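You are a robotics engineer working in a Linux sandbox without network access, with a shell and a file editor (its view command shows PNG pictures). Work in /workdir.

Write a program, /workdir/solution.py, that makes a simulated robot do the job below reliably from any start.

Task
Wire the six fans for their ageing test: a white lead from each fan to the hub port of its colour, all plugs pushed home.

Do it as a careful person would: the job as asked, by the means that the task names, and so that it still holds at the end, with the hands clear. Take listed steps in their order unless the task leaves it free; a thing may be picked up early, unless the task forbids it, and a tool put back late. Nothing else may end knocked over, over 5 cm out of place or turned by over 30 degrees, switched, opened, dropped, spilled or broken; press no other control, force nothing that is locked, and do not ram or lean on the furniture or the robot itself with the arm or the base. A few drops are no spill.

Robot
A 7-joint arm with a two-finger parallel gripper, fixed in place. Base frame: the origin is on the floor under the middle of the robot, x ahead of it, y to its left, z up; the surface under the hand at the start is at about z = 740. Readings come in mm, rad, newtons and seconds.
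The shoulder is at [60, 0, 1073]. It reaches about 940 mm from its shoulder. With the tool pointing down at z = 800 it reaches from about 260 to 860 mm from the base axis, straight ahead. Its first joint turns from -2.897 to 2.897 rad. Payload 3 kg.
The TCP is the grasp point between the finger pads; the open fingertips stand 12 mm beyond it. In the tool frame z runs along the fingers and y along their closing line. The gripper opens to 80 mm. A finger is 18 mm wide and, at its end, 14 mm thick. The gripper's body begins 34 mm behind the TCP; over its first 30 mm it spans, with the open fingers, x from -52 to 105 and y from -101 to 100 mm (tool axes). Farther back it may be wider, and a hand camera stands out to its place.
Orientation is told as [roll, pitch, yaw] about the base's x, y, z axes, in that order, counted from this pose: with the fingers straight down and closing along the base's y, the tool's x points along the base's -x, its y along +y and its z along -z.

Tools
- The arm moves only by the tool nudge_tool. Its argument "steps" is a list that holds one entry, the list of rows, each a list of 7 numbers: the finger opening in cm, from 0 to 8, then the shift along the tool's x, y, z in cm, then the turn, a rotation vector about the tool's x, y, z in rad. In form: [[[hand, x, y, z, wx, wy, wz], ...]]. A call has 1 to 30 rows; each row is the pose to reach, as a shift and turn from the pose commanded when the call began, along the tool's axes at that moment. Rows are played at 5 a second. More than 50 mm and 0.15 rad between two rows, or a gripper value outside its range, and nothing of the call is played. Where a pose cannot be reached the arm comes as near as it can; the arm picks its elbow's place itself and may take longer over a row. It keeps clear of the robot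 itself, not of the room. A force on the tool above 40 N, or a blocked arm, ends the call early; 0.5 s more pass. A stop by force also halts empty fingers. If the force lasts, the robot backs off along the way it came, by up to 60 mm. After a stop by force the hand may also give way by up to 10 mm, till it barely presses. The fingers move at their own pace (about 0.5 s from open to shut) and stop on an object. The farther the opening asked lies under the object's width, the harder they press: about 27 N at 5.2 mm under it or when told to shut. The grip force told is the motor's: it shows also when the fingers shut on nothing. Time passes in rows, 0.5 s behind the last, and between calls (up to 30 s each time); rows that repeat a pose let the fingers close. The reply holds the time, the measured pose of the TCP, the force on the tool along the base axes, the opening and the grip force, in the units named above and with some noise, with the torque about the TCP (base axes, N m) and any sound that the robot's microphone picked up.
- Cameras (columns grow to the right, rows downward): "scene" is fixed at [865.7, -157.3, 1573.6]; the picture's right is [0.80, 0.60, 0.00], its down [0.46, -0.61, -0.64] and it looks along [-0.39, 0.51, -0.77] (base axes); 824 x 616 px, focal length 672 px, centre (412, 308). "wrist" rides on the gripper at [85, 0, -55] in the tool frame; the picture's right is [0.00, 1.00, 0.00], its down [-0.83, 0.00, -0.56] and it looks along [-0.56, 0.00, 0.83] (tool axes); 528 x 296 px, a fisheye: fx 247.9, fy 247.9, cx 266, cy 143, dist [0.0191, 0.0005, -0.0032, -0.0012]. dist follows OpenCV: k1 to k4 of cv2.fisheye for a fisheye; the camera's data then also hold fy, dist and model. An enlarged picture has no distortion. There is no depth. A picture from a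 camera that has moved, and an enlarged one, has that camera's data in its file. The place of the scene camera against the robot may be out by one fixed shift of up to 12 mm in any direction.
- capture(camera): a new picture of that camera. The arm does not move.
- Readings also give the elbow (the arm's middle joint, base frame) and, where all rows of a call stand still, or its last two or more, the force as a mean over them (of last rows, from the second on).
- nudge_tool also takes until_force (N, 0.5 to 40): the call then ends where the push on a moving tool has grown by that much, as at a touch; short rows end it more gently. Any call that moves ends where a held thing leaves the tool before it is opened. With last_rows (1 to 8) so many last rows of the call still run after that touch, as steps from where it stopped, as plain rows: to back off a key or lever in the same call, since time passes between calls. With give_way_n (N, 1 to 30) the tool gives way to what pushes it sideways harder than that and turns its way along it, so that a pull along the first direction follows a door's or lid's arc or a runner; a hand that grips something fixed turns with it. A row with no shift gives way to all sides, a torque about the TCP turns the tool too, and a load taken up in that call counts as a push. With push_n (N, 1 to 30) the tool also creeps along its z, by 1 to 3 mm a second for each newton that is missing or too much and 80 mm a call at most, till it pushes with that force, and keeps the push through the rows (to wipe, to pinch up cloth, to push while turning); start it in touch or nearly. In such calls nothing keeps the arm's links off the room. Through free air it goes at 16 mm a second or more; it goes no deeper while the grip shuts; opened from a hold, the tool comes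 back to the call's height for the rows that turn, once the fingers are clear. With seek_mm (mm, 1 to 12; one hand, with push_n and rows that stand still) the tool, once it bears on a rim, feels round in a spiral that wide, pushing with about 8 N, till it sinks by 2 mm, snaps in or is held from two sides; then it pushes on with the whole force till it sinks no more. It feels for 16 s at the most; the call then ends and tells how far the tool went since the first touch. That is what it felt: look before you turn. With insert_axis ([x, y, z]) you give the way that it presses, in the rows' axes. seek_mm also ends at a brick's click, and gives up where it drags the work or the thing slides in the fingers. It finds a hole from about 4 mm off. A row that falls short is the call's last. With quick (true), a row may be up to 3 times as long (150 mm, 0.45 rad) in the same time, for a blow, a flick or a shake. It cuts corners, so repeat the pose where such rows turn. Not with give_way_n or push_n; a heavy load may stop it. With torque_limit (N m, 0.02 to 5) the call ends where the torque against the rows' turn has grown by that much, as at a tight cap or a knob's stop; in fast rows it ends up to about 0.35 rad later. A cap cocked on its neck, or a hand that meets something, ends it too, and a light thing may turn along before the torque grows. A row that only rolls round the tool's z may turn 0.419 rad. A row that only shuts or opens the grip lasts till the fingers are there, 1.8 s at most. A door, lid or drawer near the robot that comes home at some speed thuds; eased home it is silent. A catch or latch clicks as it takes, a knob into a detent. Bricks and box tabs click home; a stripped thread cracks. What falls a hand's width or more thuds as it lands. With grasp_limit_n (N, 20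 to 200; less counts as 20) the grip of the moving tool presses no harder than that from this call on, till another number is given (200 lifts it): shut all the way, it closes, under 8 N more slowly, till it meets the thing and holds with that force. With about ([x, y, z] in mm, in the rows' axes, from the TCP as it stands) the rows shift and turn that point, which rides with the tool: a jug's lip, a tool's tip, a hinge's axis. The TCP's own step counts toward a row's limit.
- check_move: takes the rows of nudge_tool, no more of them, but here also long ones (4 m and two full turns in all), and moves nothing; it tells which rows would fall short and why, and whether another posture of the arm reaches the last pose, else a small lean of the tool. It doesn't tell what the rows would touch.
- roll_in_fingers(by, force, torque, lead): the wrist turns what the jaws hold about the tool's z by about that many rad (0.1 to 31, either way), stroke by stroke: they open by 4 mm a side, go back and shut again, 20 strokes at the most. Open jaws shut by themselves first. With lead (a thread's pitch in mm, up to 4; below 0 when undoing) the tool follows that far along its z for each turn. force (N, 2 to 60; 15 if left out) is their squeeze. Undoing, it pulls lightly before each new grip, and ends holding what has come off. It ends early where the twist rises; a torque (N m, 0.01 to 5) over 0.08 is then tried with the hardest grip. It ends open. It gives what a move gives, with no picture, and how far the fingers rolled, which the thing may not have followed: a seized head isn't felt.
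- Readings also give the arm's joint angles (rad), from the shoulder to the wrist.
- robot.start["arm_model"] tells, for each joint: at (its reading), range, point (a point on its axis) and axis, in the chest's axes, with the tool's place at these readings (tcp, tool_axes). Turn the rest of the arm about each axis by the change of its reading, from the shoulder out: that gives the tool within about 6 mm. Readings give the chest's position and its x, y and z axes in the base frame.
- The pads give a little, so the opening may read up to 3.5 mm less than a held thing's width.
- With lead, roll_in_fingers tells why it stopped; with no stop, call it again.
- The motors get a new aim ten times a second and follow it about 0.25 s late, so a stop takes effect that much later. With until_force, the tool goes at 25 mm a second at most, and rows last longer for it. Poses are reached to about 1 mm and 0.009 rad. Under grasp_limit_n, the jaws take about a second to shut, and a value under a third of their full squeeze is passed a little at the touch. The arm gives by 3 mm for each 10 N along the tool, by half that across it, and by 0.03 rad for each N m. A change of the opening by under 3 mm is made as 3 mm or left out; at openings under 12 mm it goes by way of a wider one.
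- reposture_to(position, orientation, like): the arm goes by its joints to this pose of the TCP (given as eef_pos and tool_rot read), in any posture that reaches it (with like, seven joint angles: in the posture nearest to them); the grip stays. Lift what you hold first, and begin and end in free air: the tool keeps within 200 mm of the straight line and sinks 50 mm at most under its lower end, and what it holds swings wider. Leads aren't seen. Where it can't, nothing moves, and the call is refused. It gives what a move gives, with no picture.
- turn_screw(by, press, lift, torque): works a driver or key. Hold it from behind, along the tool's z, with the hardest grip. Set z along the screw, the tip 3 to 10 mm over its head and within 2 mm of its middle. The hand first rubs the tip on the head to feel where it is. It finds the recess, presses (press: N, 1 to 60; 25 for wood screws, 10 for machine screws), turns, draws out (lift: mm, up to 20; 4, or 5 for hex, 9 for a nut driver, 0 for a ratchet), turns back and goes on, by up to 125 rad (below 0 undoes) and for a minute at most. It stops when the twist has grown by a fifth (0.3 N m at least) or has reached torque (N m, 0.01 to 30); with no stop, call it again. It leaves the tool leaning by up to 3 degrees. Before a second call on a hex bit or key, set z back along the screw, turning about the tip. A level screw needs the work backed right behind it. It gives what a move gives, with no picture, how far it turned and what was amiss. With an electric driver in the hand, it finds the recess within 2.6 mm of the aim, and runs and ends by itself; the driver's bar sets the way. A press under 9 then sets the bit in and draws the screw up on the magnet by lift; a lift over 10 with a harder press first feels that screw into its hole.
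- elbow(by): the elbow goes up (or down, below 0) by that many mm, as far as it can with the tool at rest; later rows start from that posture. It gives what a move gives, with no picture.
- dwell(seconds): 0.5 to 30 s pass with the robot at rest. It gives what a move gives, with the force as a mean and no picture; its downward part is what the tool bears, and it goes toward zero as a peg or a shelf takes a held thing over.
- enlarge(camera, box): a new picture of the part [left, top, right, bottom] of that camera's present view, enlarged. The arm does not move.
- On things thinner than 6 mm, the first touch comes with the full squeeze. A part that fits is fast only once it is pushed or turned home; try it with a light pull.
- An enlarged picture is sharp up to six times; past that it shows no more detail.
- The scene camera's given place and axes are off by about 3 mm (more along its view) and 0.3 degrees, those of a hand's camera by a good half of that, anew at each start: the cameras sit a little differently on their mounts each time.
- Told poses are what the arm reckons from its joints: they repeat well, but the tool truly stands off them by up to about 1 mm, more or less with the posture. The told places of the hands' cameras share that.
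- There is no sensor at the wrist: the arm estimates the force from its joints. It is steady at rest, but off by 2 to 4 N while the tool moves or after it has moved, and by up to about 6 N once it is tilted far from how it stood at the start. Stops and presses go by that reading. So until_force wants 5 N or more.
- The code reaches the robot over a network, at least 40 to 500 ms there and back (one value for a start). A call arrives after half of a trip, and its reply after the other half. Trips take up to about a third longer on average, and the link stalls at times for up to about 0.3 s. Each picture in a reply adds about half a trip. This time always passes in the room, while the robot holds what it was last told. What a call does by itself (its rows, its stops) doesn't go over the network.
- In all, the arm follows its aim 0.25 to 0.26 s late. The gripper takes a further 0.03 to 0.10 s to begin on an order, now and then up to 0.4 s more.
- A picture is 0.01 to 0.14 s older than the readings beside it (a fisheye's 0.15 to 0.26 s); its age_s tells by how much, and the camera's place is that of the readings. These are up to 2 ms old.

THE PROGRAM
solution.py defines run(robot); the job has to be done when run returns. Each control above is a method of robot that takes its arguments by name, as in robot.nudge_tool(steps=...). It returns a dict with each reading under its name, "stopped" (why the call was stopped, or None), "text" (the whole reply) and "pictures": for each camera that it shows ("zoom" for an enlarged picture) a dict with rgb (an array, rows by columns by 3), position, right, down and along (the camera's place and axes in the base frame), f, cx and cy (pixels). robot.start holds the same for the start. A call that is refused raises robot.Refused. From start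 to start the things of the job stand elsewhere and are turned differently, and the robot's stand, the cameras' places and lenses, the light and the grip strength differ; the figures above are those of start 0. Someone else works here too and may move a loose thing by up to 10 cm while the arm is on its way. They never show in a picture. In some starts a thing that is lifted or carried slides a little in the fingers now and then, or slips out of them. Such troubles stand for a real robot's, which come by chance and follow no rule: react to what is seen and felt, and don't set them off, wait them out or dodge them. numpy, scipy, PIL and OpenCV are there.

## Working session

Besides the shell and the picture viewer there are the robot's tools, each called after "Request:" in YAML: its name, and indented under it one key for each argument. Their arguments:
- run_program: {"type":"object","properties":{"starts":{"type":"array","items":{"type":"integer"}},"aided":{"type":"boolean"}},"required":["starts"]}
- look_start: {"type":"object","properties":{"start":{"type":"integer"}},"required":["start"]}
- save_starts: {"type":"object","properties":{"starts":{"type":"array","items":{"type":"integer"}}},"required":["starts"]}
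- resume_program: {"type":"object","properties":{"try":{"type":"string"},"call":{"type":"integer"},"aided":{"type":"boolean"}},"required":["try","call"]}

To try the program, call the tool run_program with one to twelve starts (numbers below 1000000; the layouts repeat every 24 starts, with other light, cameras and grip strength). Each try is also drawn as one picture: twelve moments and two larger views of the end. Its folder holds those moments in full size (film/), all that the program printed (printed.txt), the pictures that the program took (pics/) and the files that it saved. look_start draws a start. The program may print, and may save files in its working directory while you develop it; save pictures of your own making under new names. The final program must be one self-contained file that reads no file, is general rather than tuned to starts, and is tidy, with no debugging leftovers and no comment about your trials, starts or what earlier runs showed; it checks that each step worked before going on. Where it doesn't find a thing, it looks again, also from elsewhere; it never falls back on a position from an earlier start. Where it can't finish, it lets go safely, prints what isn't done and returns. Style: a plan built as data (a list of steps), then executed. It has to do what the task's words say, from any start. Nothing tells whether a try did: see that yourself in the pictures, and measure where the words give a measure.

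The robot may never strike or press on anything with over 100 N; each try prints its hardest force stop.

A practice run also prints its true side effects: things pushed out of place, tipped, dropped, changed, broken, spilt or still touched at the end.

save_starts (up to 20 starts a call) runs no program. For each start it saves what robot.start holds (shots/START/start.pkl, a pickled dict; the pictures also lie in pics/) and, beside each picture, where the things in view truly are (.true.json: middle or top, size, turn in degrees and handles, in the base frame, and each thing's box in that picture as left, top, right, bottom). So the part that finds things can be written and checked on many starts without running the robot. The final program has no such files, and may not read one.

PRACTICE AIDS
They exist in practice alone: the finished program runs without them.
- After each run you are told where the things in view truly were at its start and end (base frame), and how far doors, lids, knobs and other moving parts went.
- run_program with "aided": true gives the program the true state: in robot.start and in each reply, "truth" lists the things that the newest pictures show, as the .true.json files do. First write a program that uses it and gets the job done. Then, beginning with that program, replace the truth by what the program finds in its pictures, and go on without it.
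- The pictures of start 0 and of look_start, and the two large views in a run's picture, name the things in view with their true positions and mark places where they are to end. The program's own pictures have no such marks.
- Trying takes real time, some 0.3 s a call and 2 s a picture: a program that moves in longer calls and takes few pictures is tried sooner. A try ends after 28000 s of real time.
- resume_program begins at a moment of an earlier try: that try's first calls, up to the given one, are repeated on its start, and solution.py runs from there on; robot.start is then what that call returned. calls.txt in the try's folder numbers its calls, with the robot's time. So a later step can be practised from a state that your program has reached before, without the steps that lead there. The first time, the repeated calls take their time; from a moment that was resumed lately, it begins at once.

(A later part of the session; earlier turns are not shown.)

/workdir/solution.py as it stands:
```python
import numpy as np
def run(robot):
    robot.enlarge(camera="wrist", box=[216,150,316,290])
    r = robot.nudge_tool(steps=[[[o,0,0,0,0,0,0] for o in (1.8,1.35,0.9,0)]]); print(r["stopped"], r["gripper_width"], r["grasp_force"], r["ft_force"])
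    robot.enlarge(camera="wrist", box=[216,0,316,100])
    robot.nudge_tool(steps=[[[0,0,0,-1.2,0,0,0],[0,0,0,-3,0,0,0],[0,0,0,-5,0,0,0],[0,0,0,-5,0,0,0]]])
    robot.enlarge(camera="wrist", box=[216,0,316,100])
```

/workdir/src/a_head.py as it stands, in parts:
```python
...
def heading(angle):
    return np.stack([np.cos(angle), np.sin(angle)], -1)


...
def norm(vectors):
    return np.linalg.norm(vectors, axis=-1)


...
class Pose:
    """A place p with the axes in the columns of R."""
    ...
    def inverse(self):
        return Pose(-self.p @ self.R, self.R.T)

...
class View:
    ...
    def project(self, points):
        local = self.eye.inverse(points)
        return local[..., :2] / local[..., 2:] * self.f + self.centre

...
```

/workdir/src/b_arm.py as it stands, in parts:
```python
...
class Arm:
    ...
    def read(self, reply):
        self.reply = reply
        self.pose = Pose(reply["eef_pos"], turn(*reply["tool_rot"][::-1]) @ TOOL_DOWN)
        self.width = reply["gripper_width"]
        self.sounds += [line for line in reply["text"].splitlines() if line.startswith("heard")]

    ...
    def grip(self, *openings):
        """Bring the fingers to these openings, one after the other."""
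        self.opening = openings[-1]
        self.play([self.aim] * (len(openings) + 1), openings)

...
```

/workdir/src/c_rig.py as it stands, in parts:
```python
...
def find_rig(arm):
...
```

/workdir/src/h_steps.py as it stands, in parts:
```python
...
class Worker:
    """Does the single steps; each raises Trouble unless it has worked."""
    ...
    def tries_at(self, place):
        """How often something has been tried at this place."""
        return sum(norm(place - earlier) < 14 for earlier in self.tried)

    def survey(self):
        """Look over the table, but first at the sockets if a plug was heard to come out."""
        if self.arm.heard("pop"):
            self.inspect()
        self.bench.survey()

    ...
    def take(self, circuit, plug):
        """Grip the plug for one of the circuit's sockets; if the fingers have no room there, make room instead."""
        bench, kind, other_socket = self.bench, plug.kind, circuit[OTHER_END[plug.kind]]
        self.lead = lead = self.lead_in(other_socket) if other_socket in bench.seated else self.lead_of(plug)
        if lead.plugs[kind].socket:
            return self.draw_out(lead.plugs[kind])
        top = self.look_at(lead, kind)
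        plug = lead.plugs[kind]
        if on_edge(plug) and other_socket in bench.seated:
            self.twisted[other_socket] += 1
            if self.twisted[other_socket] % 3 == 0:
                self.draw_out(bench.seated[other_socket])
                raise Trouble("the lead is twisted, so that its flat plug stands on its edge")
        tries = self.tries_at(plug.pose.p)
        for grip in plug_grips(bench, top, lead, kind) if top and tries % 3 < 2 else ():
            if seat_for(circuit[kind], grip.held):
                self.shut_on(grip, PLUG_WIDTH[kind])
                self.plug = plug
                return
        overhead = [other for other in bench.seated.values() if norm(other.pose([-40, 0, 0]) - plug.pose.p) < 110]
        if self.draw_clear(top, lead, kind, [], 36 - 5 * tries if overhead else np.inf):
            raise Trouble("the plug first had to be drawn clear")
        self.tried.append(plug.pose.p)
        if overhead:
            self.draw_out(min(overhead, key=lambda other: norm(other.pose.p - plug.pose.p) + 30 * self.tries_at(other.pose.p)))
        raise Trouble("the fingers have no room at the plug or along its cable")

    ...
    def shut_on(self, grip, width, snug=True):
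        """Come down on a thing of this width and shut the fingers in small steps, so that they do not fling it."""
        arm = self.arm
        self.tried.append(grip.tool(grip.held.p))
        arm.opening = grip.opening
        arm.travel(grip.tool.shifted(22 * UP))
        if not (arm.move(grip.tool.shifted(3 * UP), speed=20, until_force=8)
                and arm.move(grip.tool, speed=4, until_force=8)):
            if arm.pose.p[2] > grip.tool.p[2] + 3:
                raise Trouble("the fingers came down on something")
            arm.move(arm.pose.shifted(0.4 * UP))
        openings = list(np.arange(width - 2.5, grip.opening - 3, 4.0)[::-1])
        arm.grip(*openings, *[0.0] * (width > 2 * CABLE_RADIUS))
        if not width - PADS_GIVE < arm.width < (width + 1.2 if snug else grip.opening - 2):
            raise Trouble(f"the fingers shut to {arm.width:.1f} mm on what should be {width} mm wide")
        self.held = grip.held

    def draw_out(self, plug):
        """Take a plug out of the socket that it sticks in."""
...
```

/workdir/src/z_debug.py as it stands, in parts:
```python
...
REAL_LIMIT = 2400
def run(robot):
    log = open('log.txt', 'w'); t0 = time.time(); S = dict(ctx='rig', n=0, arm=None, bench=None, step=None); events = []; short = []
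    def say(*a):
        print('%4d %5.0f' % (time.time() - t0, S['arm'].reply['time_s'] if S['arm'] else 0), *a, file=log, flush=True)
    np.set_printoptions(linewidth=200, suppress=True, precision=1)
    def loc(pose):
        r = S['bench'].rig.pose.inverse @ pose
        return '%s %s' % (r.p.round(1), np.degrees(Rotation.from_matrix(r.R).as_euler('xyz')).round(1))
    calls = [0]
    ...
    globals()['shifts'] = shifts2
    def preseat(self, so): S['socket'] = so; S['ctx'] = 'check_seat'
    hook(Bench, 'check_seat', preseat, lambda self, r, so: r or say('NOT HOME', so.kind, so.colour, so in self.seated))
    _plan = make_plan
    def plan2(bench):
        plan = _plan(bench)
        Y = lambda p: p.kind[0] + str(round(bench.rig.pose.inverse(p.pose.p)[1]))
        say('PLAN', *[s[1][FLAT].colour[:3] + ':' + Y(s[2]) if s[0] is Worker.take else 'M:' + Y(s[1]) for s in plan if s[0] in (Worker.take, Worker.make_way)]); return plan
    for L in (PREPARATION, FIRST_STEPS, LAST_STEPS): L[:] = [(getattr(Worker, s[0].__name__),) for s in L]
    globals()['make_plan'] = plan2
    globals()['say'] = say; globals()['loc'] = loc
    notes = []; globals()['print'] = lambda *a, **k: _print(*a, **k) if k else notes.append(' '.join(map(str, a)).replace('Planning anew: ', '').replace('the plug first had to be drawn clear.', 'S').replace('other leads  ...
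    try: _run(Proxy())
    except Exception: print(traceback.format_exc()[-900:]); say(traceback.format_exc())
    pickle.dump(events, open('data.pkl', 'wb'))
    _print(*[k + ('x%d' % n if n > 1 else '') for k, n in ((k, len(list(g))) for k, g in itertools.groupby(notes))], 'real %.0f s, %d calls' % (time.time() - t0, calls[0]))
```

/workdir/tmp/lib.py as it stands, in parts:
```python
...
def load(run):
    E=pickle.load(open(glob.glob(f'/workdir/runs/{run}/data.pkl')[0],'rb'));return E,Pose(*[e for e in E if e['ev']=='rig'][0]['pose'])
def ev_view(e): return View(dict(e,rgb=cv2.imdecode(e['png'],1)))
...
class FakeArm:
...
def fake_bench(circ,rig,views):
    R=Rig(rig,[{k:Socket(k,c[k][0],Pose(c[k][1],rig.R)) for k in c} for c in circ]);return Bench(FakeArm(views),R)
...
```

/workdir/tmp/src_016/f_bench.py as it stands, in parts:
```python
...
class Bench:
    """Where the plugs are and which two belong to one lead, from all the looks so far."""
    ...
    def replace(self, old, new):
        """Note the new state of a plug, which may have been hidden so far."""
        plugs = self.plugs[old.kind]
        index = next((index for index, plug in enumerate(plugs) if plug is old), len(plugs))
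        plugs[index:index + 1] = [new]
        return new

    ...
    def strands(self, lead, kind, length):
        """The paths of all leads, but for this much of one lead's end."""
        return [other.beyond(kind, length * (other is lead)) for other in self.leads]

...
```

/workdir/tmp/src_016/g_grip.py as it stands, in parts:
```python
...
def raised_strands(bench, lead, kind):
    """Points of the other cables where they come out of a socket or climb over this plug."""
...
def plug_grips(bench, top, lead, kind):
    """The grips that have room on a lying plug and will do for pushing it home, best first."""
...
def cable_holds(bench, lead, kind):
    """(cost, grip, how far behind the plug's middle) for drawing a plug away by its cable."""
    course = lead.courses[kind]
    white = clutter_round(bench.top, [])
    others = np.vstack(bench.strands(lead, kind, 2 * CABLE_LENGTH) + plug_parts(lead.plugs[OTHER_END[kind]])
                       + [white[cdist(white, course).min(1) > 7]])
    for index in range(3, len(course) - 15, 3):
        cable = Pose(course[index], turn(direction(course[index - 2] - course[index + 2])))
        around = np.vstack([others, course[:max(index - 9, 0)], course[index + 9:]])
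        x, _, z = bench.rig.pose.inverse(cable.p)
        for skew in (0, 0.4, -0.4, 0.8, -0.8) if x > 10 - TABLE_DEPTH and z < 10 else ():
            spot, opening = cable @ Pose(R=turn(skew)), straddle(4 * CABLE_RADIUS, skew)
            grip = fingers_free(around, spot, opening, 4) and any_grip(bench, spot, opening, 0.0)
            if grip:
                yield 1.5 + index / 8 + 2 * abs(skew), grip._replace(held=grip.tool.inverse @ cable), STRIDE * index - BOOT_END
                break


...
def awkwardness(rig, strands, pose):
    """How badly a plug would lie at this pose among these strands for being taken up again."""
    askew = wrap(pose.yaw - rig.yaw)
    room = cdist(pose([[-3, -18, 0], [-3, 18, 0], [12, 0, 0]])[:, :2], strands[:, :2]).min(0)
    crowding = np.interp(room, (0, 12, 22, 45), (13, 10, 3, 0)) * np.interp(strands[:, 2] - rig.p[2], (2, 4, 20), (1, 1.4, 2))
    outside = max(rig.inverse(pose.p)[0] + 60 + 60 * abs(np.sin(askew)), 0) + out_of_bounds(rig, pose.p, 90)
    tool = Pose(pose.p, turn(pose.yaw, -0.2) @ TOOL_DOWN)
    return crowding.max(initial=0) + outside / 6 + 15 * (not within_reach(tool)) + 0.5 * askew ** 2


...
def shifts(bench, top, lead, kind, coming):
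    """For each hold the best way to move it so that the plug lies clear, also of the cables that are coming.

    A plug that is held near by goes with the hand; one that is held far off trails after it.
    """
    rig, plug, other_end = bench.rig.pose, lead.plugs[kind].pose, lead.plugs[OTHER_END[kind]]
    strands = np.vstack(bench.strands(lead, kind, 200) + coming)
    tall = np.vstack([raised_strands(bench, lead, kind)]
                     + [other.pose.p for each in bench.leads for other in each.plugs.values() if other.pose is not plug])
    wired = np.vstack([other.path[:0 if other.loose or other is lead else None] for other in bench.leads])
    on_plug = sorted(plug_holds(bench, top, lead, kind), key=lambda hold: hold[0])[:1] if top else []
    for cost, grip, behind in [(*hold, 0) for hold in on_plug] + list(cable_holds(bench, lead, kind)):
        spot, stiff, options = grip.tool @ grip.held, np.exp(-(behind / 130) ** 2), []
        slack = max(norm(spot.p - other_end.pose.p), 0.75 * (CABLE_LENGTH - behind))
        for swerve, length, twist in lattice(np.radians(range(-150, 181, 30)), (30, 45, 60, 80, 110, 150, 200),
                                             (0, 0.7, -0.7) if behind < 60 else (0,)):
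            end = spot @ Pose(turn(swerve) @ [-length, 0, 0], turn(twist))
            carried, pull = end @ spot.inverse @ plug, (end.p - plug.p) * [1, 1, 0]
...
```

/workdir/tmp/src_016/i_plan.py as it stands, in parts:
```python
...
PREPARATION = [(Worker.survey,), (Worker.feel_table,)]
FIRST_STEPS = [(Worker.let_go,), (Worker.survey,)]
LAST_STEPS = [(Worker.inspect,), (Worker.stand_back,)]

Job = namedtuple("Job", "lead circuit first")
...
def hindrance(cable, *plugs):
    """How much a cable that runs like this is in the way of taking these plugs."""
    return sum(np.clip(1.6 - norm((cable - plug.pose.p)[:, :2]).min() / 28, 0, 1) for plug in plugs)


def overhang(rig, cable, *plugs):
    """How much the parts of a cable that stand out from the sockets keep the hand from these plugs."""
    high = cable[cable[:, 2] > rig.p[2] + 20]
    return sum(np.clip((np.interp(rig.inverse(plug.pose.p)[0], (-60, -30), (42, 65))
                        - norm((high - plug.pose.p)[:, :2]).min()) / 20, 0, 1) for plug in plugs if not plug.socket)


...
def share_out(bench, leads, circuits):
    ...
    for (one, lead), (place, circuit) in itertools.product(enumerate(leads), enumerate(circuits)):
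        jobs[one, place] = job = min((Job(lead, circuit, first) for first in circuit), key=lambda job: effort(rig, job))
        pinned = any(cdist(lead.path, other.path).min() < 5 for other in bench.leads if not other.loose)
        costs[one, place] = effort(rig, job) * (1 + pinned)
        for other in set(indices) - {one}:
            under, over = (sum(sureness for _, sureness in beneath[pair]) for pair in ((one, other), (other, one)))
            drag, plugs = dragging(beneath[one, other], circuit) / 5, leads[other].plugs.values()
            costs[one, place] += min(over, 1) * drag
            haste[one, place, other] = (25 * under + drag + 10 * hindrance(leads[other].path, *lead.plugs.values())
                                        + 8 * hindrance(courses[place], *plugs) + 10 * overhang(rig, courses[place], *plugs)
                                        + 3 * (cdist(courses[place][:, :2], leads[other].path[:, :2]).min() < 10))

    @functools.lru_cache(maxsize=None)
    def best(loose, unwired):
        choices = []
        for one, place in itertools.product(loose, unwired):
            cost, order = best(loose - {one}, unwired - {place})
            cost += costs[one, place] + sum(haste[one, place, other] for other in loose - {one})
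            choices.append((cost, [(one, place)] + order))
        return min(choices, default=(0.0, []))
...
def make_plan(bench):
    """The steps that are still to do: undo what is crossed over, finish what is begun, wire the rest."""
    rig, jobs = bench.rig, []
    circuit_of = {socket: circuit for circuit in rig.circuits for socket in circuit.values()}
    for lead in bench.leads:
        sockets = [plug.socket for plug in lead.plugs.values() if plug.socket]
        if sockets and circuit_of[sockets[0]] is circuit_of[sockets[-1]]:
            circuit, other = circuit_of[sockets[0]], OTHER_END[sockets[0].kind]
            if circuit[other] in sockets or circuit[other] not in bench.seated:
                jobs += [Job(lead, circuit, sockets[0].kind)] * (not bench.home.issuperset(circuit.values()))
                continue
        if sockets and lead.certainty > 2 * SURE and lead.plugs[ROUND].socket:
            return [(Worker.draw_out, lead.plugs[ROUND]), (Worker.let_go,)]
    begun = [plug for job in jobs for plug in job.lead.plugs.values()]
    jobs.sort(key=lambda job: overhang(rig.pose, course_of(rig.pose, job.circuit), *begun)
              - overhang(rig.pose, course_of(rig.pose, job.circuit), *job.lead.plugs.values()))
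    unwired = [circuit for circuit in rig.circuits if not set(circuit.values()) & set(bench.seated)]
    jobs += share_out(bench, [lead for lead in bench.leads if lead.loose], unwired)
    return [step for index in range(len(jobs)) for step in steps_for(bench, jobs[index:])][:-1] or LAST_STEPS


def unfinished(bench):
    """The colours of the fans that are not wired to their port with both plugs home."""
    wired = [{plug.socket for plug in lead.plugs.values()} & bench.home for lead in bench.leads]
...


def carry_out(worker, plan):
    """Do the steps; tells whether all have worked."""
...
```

```bash
cd /workdir && python - <<'E'
def sub(f, a, b):
    s=open('src/'+f).read(); assert s.count(a)==1,(f,a,s.count(a)); open('src/'+f,'w').write(s.replace(a,b))
sub('h_steps.py','''        openings = list(np.arange(width - 2.5, grip.opening - 3, 4.0)[::-1])
        arm.grip(*openings, *[0.0] * (width > 2 * CABLE_RADIUS))
        if not width - PADS_GIVE < arm.width < (width + 1.2 if snug else grip.opening - 2):
''','''        full_squeeze = [0.0] if width > 2 * CABLE_RADIUS else []
        arm.grip(*np.arange(width - 2.5, grip.opening - 3, 4.0)[::-1], *full_squeeze)
        widest = width + 1.2 if snug else grip.opening - 2
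        if arm.reply["grasp_force"] < 4 or not width - PADS_GIVE < arm.width < widest:
''')
sub('g_grip.py','''                yield 1.5 + index / 8 + 2 * abs(skew), grip._replace(held=grip.tool.inverse @ cable), STRIDE * index - BOOT_END
''','''                cost = 1.5 + index / 8 + 2 * abs(skew)
                yield cost, grip._replace(held=grip.tool.inverse @ cable), STRIDE * index - BOOT_END
''')
sub('g_grip.py','''    crowding = np.interp(room, (0, 12, 22, 45), (13, 10, 3, 0)) * np.interp(strands[:, 2] - rig.p[2], (2, 4, 20), (1, 1.4, 2))
''','''    crowding = (np.interp(room, (0, 12, 22, 45), (13, 10, 3, 0))
                * np.interp(strands[:, 2] - rig.p[2], (2, 4, 20), (1, 1.4, 2)))
''')
sub('g_grip.py','''    tall = np.vstack([raised_strands(bench, lead, kind)]
                     + [other.pose.p for each in bench.leads for other in each.plugs.values() if other.pose is not plug])
''','''    other_plugs = [other.pose.p for each in bench.leads for other in each.plugs.values() if other.pose is not plug]
    tall = np.vstack([raised_strands(bench, lead, kind)] + other_plugs)
''')
sub('h_steps.py','''            self.draw_out(min(overhead, key=lambda other: norm(other.pose.p - plug.pose.p) + 30 * self.tries_at(other.pose.p)))
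''','''            costs = [norm(other.pose.p - plug.pose.p) + 30 * self.tries_at(other.pose.p) for other in overhead]
            self.draw_out(overhead[np.argmin(costs)])
''')
sub('i_plan.py','''            haste[one, place, other] = (25 * under + drag + 10 * hindrance(leads[other].path, *lead.plugs.values())
                                        + 8 * hindrance(courses[place], *plugs) + 10 * overhang(rig, courses[place], *plugs)
                                        + 3 * (cdist(courses[place][:, :2], leads[other].path[:, :2]).min() < 10))
''','''            covered = 25 * under + drag + 10 * hindrance(leads[other].path, *lead.plugs.values())
            covering = (8 * hindrance(courses[place], *plugs) + 10 * overhang(rig, courses[place], *plugs)
                        + 3 * (cdist(courses[place][:, :2], leads[other].path[:, :2]).min() < 10))
            haste[one, place, other] = covered + covering
''')
s=open('src/i_plan.py').read()
s=s[:s.index('def run(robot):')]+'''def wire(worker):
    """Plan and carry out, anew whenever a step has not worked, till an inspection finds nothing left to do."""
    inspections = 0
    carry_out(worker, PREPARATION)
    for _ in range(MOST_PLANS):
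        if carry_out(worker, TAKING_STOCK):
            plan = make_plan(worker.bench)
            if carry_out(worker, plan or INSPECTION) and not plan:
                inspections += 1
                if not unfinished(worker.bench) or inspections == MOST_INSPECTIONS:
                    return
    carry_out(worker, TAKING_STOCK + INSPECTION)


def run(robot):
    arm = Arm(robot)
    try:
        bench = Bench(arm, find_rig(arm))
    except Trouble as trouble:
        print(f"Not done: no fan is wired, as {trouble}.")
        return
    arm.table = bench.rig.pose.p[2]
    worker = Worker(arm, bench)
    wire(worker)
    carry_out(worker, LEAVING)
    colours = unfinished(bench)
    print(f"Not done: these fans are not surely wired: {', '.join(colours)}." if colours else "All six fans are wired.")
'''
open('src/i_plan.py','w').write(s)
sub('i_plan.py','''FIRST_STEPS = [(Worker.let_go,), (Worker.survey,)]
LAST_STEPS = [(Worker.inspect,), (Worker.stand_back,)]
''','''TAKING_STOCK = [(Worker.let_go,), (Worker.survey,)]
INSPECTION = [(Worker.inspect,)]
LEAVING = [(Worker.let_go,), (Worker.stand_back,)]
''')
sub('i_plan.py','[:-1] or LAST_STEPS','[:-1]')
sub('z_debug.py','(PREPARATION, FIRST_STEPS, LAST_STEPS)','(PREPARATION, TAKING_STOCK, INSPECTION, LEAVING)')
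E
cat src/[a-y]_*.py | awk 'length>120{print NR": "$0}'
cat > tmp/fuzz.py <<'E'
exec(open('/workdir/tmp/lib.py').read())
import traceback,warnings
warnings.simplefilter('error')
FakeArm.unwind=lambda s:None
rng=np.random.default_rng(int(sys.argv[1]));t0=time.time()
runs=[r.split('/')[-1] for r in glob.glob('/workdir/runs/01[36]_*')]
while time.time()-t0<480:
    run=runs[rng.integers(len(runs))];E,rig=load(run);N=max(e['n'] for e in E if e['ev']=='survey');n=int(rng.integers(1,N+1))
    views=[ev_view(e) for e in E if e.get('ctx')=='survey' and e['n']==n]
    P=[e for e in E if e['ev']=='survey' and e['n']==n][0]['plugs']
    k=rng.choice([1,2,4,12]);r=rng.choice([25,60,150,500],p=[.4,.3,.2,.1])
    for i in rng.permutation(len(P))[:k]:
        c=P[i][1]-P[i][2][:,0]*rng.choice([0,50])
        for v in views:
            loc=v.eye.inverse(c+np.pad(r*heading(np.arange(20)*.314),((0,0),(0,1))))
            if loc[:,2].min()<10: continue
            cv2.fillConvexPoly(v.rgb,np.clip(v.project(v.eye(loc)),-1e4,1e4).astype(np.int32),[int(x) for x in np.median(v.rgb.reshape(-1,3),0)])
    b=fake_bench([e for e in E if e['ev']=='rig'][0]['circ'],rig,views*2)
    S=[s for c in b.rig.circuits for s in c.values()]
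    for kk,p,R,m,so in P:
        if so: s=min(S,key=lambda s:norm(s.pose.p-p));b.plugs[kk].append(Plug(kk,Pose(p,R),m,s));b.home.add(s)
    try:
        b.survey();plan=make_plan(b);u=unfinished(b);c=0
        for lead in b.leads:
            for kind,p in lead.plugs.items():
                if not p.socket and (p.match==0 or len(lead.courses[kind])<30) and c<2:
                    c+=1;list(shifts(b,b.top if p.match else None,lead,kind,[]));list(plug_grips(b,b.top,lead,kind))
        print(run,n,k,r,[len(v) for v in b.plugs.values()],len(b.leads),len(plan),len(u),end=' | ')
    except Exception: print('\n',run,n,k,r,traceback.format_exc()[-700:])
E
(python tmp/fuzz.py 1 > tmp/f1.txt 2>&1 &) ; python tmp/fuzz.py 2 > tmp/f2.txt 2>&1; sleep 20; cat tmp/f1.txt tmp/f2.txt | cut -c1-1500 | head -80
```

```text
Exception ignored in: <_io.FileIO name='/workdir/runs/013_start32/data.pkl' mode='rb' closefd=True>
Traceback (most recent call last):
  File "<string>", line 14, in load
ResourceWarning: unclosed file <_io.BufferedReader name='/workdir/runs/013_start32/data.pkl'>
Exception ignored in: <_io.FileIO name='/workdir/runs/013_start24/data.pkl' mode='rb' closefd=True>
Traceback (most recent call last):
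  File "<string>", line 14, in load
ResourceWarning: unclosed file <_io.BufferedReader name='/workdir/runs/013_start24/data.pkl'>
Exception ignored in: <_io.FileIO name='/workdir/runs/013_start27/data.pkl' mode='rb' closefd=True>
Traceback (most recent call last):
  File "<string>", line 14, in load
ResourceWarning: unclosed file <_io.BufferedReader name='/workdir/runs/013_start27/data.pkl'>
Exception ignored in: <_io.FileIO name='/workdir/runs/016_start21/data.pkl' mode='rb' closefd=True>
Traceback (most recent call last):
  File "<string>", line 14, in load
ResourceWarning: unclosed file <_io.BufferedReader name='/workdir/runs/016_start21/data.pkl'>
Exception ignored in: <_io.FileIO name='/workdir/runs/016_start24/data.pkl' mode='rb' closefd=True>
Traceback (most recent call last):
  File "<string>", line 14, in load
ResourceWarning: unclosed file <_io.BufferedReader name='/workdir/runs/016_start24/data.pkl'>
Exception ignored in: <_io.FileIO name='/workdir/runs/013_start34/data.pkl' mode='rb' closefd=True>
Traceback (most recent call last):
  File "<string>", line 14, in load
ResourceWarning: unclosed file <_io.BufferedReader name='/workdir/runs/013_start34/data.pkl'>
Exception ignored in: <_io.FileIO name='/workdir/runs/013_start32/data.pkl' mode='rb' closefd=True>
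Traceback (most recent call last):
  File "<string>", line 14, in load
ResourceWarning: unclosed file <_io.BufferedReader name='/workdir/runs/013_start32/data.pkl'>
Exception ignored in: <_io.FileIO name='/workdir/runs/016_start48/data.pkl' mode='rb' closefd=True>
Traceback (most recent call last):
  File "<string>", line 14, in load
ResourceWarning: unclosed file <_io.BufferedReader name='/workdir/runs/016_start48/data.pkl'>
Exception ignored in: <_io.FileIO name='/workdir/runs/013_start35/data.pkl' mode='rb' closefd=True>
Traceback (most recent call last):
  File "<string>", line 14, in load
ResourceWarning: unclosed file <_io.BufferedReader name='/workdir/runs/013_start35/data.pkl'>
Exception ignored in: <_io.FileIO name='/workdir/runs/013_start21/data.pkl' mode='rb' closefd=True>
Traceback (most recent call last):
  File "<string>", line 14, in load
ResourceWarning: unclosed file <_io.BufferedReader name='/workdir/runs/013_start21/data.pkl'>
Exception ignored in: <_io.FileIO name='/workdir/runs/013_start32/data.pkl' mode='rb' closefd=True>
Traceback (most recent call last):
  File "<string>", line 14, in load
ResourceWarning: unclosed file <_io.BufferedReader name='/workdir/runs/013_start32/data.pkl'>
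Exception ignored in: <_io.FileIO name='/workdir/runs/013_start17/data.pkl' mode='rb' closefd=True>
Traceback (most recent call last):
  File "<string>", line 14, in load
ResourceWarning: unclosed file <_io.BufferedReader name='/workdir/runs/013_start17/data.pkl'>
Exception ignored in: <_io.FileIO name='/workdir/runs/016_start33/data.pkl' mode='rb' closefd=True>
Traceback (most recent call last):
  File "<string>", line 14, in load
ResourceWarning: unclosed file <_io.BufferedReader name='/workdir/runs/016_start33/data.pkl'>
Exception ignored in: <_io.FileIO name='/workdir/runs/016_start24/data.pkl' mode='rb' closefd=True>
Traceback (most recent call last):
  File "<string>", line 14, in load
ResourceWarning: unclosed file <_io.BufferedReader name='/workdir/runs/016_start24/data.pkl'>
Exception ignored in: <_io.FileIO name='/workdir/runs/016_start48/data.pkl' mode='rb' closefd=True>
Traceback (most recent call last):
  File "<string>", line 14, in load
ResourceWarning: unclosed file <_io.BufferedReader name='/workdir/runs/016_start48/data.pkl'>
Exception ignored in: <_io.FileIO name='/workdir/runs/016_start33/data.pkl' mode='rb' closefd=True>
Traceback (most recent call last):
  File "<string>", line 14, in load
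ResourceWarning: unclosed file <_io.BufferedReader name='/workdir/runs/016_start33/data.pkl'>
Exception ignored in: <_io.FileIO name='/workdir/runs/013_start17/data.pkl' mode='rb' closefd=True>
Traceback (most recent call last):
  File "<string>", line 14, in load
ResourceWarning: unclosed file <_io.BufferedReader name='/workdir/runs/013_start17/data.pkl'>
Exception ignored in: <_io.FileIO name='/workdir/runs/013_start17/data.pkl' mode='rb' closefd=True>
Traceback (most recent call last):
  File "<string>", line 14, in load
ResourceWarning: unclosed file <_io.BufferedReader name='/workdir/runs/013_start17/data.pkl'>
Exception ignored in: <_io.FileIO name='/workdir/runs/016_start33/data.pkl' mode='rb' closefd=True>
Traceback (most recent call last):
  File "<string>", line 14, in load
ResourceWarning: unclosed file <_io.BufferedReader name='/workdir/runs/016_start33/data.pkl'>
Exception ignored in: <_io.FileIO name='/workdir/runs/013_start35/data.pkl' mode='rb' closefd=True>
Traceback (most recent call last):
  File "<string>", line 14, in load
ResourceWarning: unclosed file <_io.BufferedReader name='/workdir/runs/013_start35/data.pkl'>
```

```bash
cd /workdir && cat tmp/f1.txt tmp/f2.txt | grep -v -E "ResourceWarning|Exception ignored|^Traceback|in load" | cut -c1-2500 | head -60
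```

```text
016_start24 6 1 150 [3, 4] 4 29 5 | 016_start45 4 4 60 [2, 5] 5 56 6 | 013_start19 16 12 500 [5, 4] 4 0 2 | 013_start19 9 4 150 [4, 3] 4 17 4 | 013_start32 5 12 150 [1, 1] 1 0 5 | 016_start29 18 2 150 [3, 4] 4 11 3 | 013_start31 13 2 500 [5, 4] 4 0 2 | 013_start30 9 2 25 [6, 6] 6 53 5 | 016_start45 15 1 500 [5, 4] 4 11 3 | 013_start32 2 4 500 [0, 0] 0 0 6 | 013_start34 14 12 150 [4, 3] 3 0 3 | 016_start45 12 1 25 [6, 6] 6 41 4 | 013_start21 6 12 500 [1, 1] 1 0 5 | 013_start31 16 12 150 [6, 6] 6 0 0 | 013_start38 5 1 150 [5, 4] 5 47 5 | 016_start45 17 1 25 [6, 6] 6 17 2 | 013_start32 9 2 25 [5, 6] 6 41 4 | 013_start28 1 1 500 [2, 0] 2 23 6 | 013_start24 8 12 60 [2, 2] 2 0 4 | 016_start52 8 12 25 [5, 3] 5 29 4 | 013_start27 6 1 25 [6, 5] 6 53 5 | 013_start34 15 2 25 [6, 6] 6 26 2 | 016_start33 9 2 60 [5, 6] 6 59 5 | 013_start31 2 12 150 [0, 0] 0 0 6 | 013_start24 21 4 25 [6, 6] 6 29 3 | 016_start24 4 2 25 [6, 6] 6 62 5 | 013_start31 11 2 150 [5, 4] 5 17 3 | 016_start24 16 1 60 [6, 6] 6 17 2 | 016_start45 5 12 150 [1, 1] 1 0 5 | 016_start45 21 1 150 [6, 6] 6 5 1 | 013_start21 34 1 25 [6, 5] 6 59 6 | 013_start38 13 12 150 [3, 4] 3 0 3 | 013_start38 13 1 25 [6, 6] 6 32 3 | 013_start28 18 4 25 [6, 6] 6 17 6 | 013_start17 5 4 60 [4, 4] 4 38 5 | 016_start29 18 1 25 [6, 6] 6 35 3 | 013_start24 2 12 150 [0, 0] 0 0 6 | 013_start28 19 2 25 [6, 6] 6 11 5 | 013_start32 5 2 150 [5, 3] 5 50 5 | 013_start19 19 4 150 [6, 6] 6 5 1 | 016_start24 2 1 60 [5, 5] 5 59 6 | 013_start34 3 1 25 [6, 5] 6 80 6 | 013_start19 1 1 60 [6, 5] 6 74 6 | 016_start33 18 2 60 [6, 5] 6 17 2 | 013_start35 1 1 60 [5, 6] 6 77 6 | 016_start45 12 12 25 [6, 5] 5 32 4 | 013_start19 14 12 500 [4, 4] 4 0 2 | 013_start27 11 12 25 [5, 4] 5 17 3 | 013_start38 12 2 150 [5, 5] 5 26 3 | 013_start32 9 4 25 [5, 6]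 6 41 4 | 016_start24 12 12 500 [3, 4] 3 0 3 | 013_start38 9 12 60 [2, 2] 2 0 4 | 013_start32 10 2 25 [5, 6] 6 35 3 | 016_start21 14 1 25 [6, 5] 6 35 3 | 016_start45 17 2 25 [6, 6] 6 17 2 | 016_start33 15 4 500 [4, 4] 4 0 2 | 016_start29 7 12 25 [2, 2] 2 17 6 | 013_start35 12 4 60 [5, 5] 5 29 4 | 016_start29 31 12 60 [6, 6] 6 0 0 | 013_start19 17 12 60 [5, 4] 5 5 2 | 016_start52 17 12 25 [5, 5] 5 5 2 | 016_start24 1 1 60 [5, 5] 5 59 6 | 016_start21 15 4 25 [6, 5] 6 23 4 | 013_start21 5 2 500 [1, 1] 1 0 5 | 016_start24 5 1 60 [5, 5] 5 47 5 | 013_start32 5 12 60 [1, 1] 1 0 5 | 013_start35 4 4 25 [6, 4] 6 71 6 | 013_start21 22 4 25 [5, 5] 5 41 5 | 013_start32 11 12 150 [4, 3] 3 0 3 | 013_start30 9 4 150 [3,
```

```bash
cd /workdir && cat src/[a-z]_*.py > solution.py && python -c "import solution"
```

```text
(no output)
```

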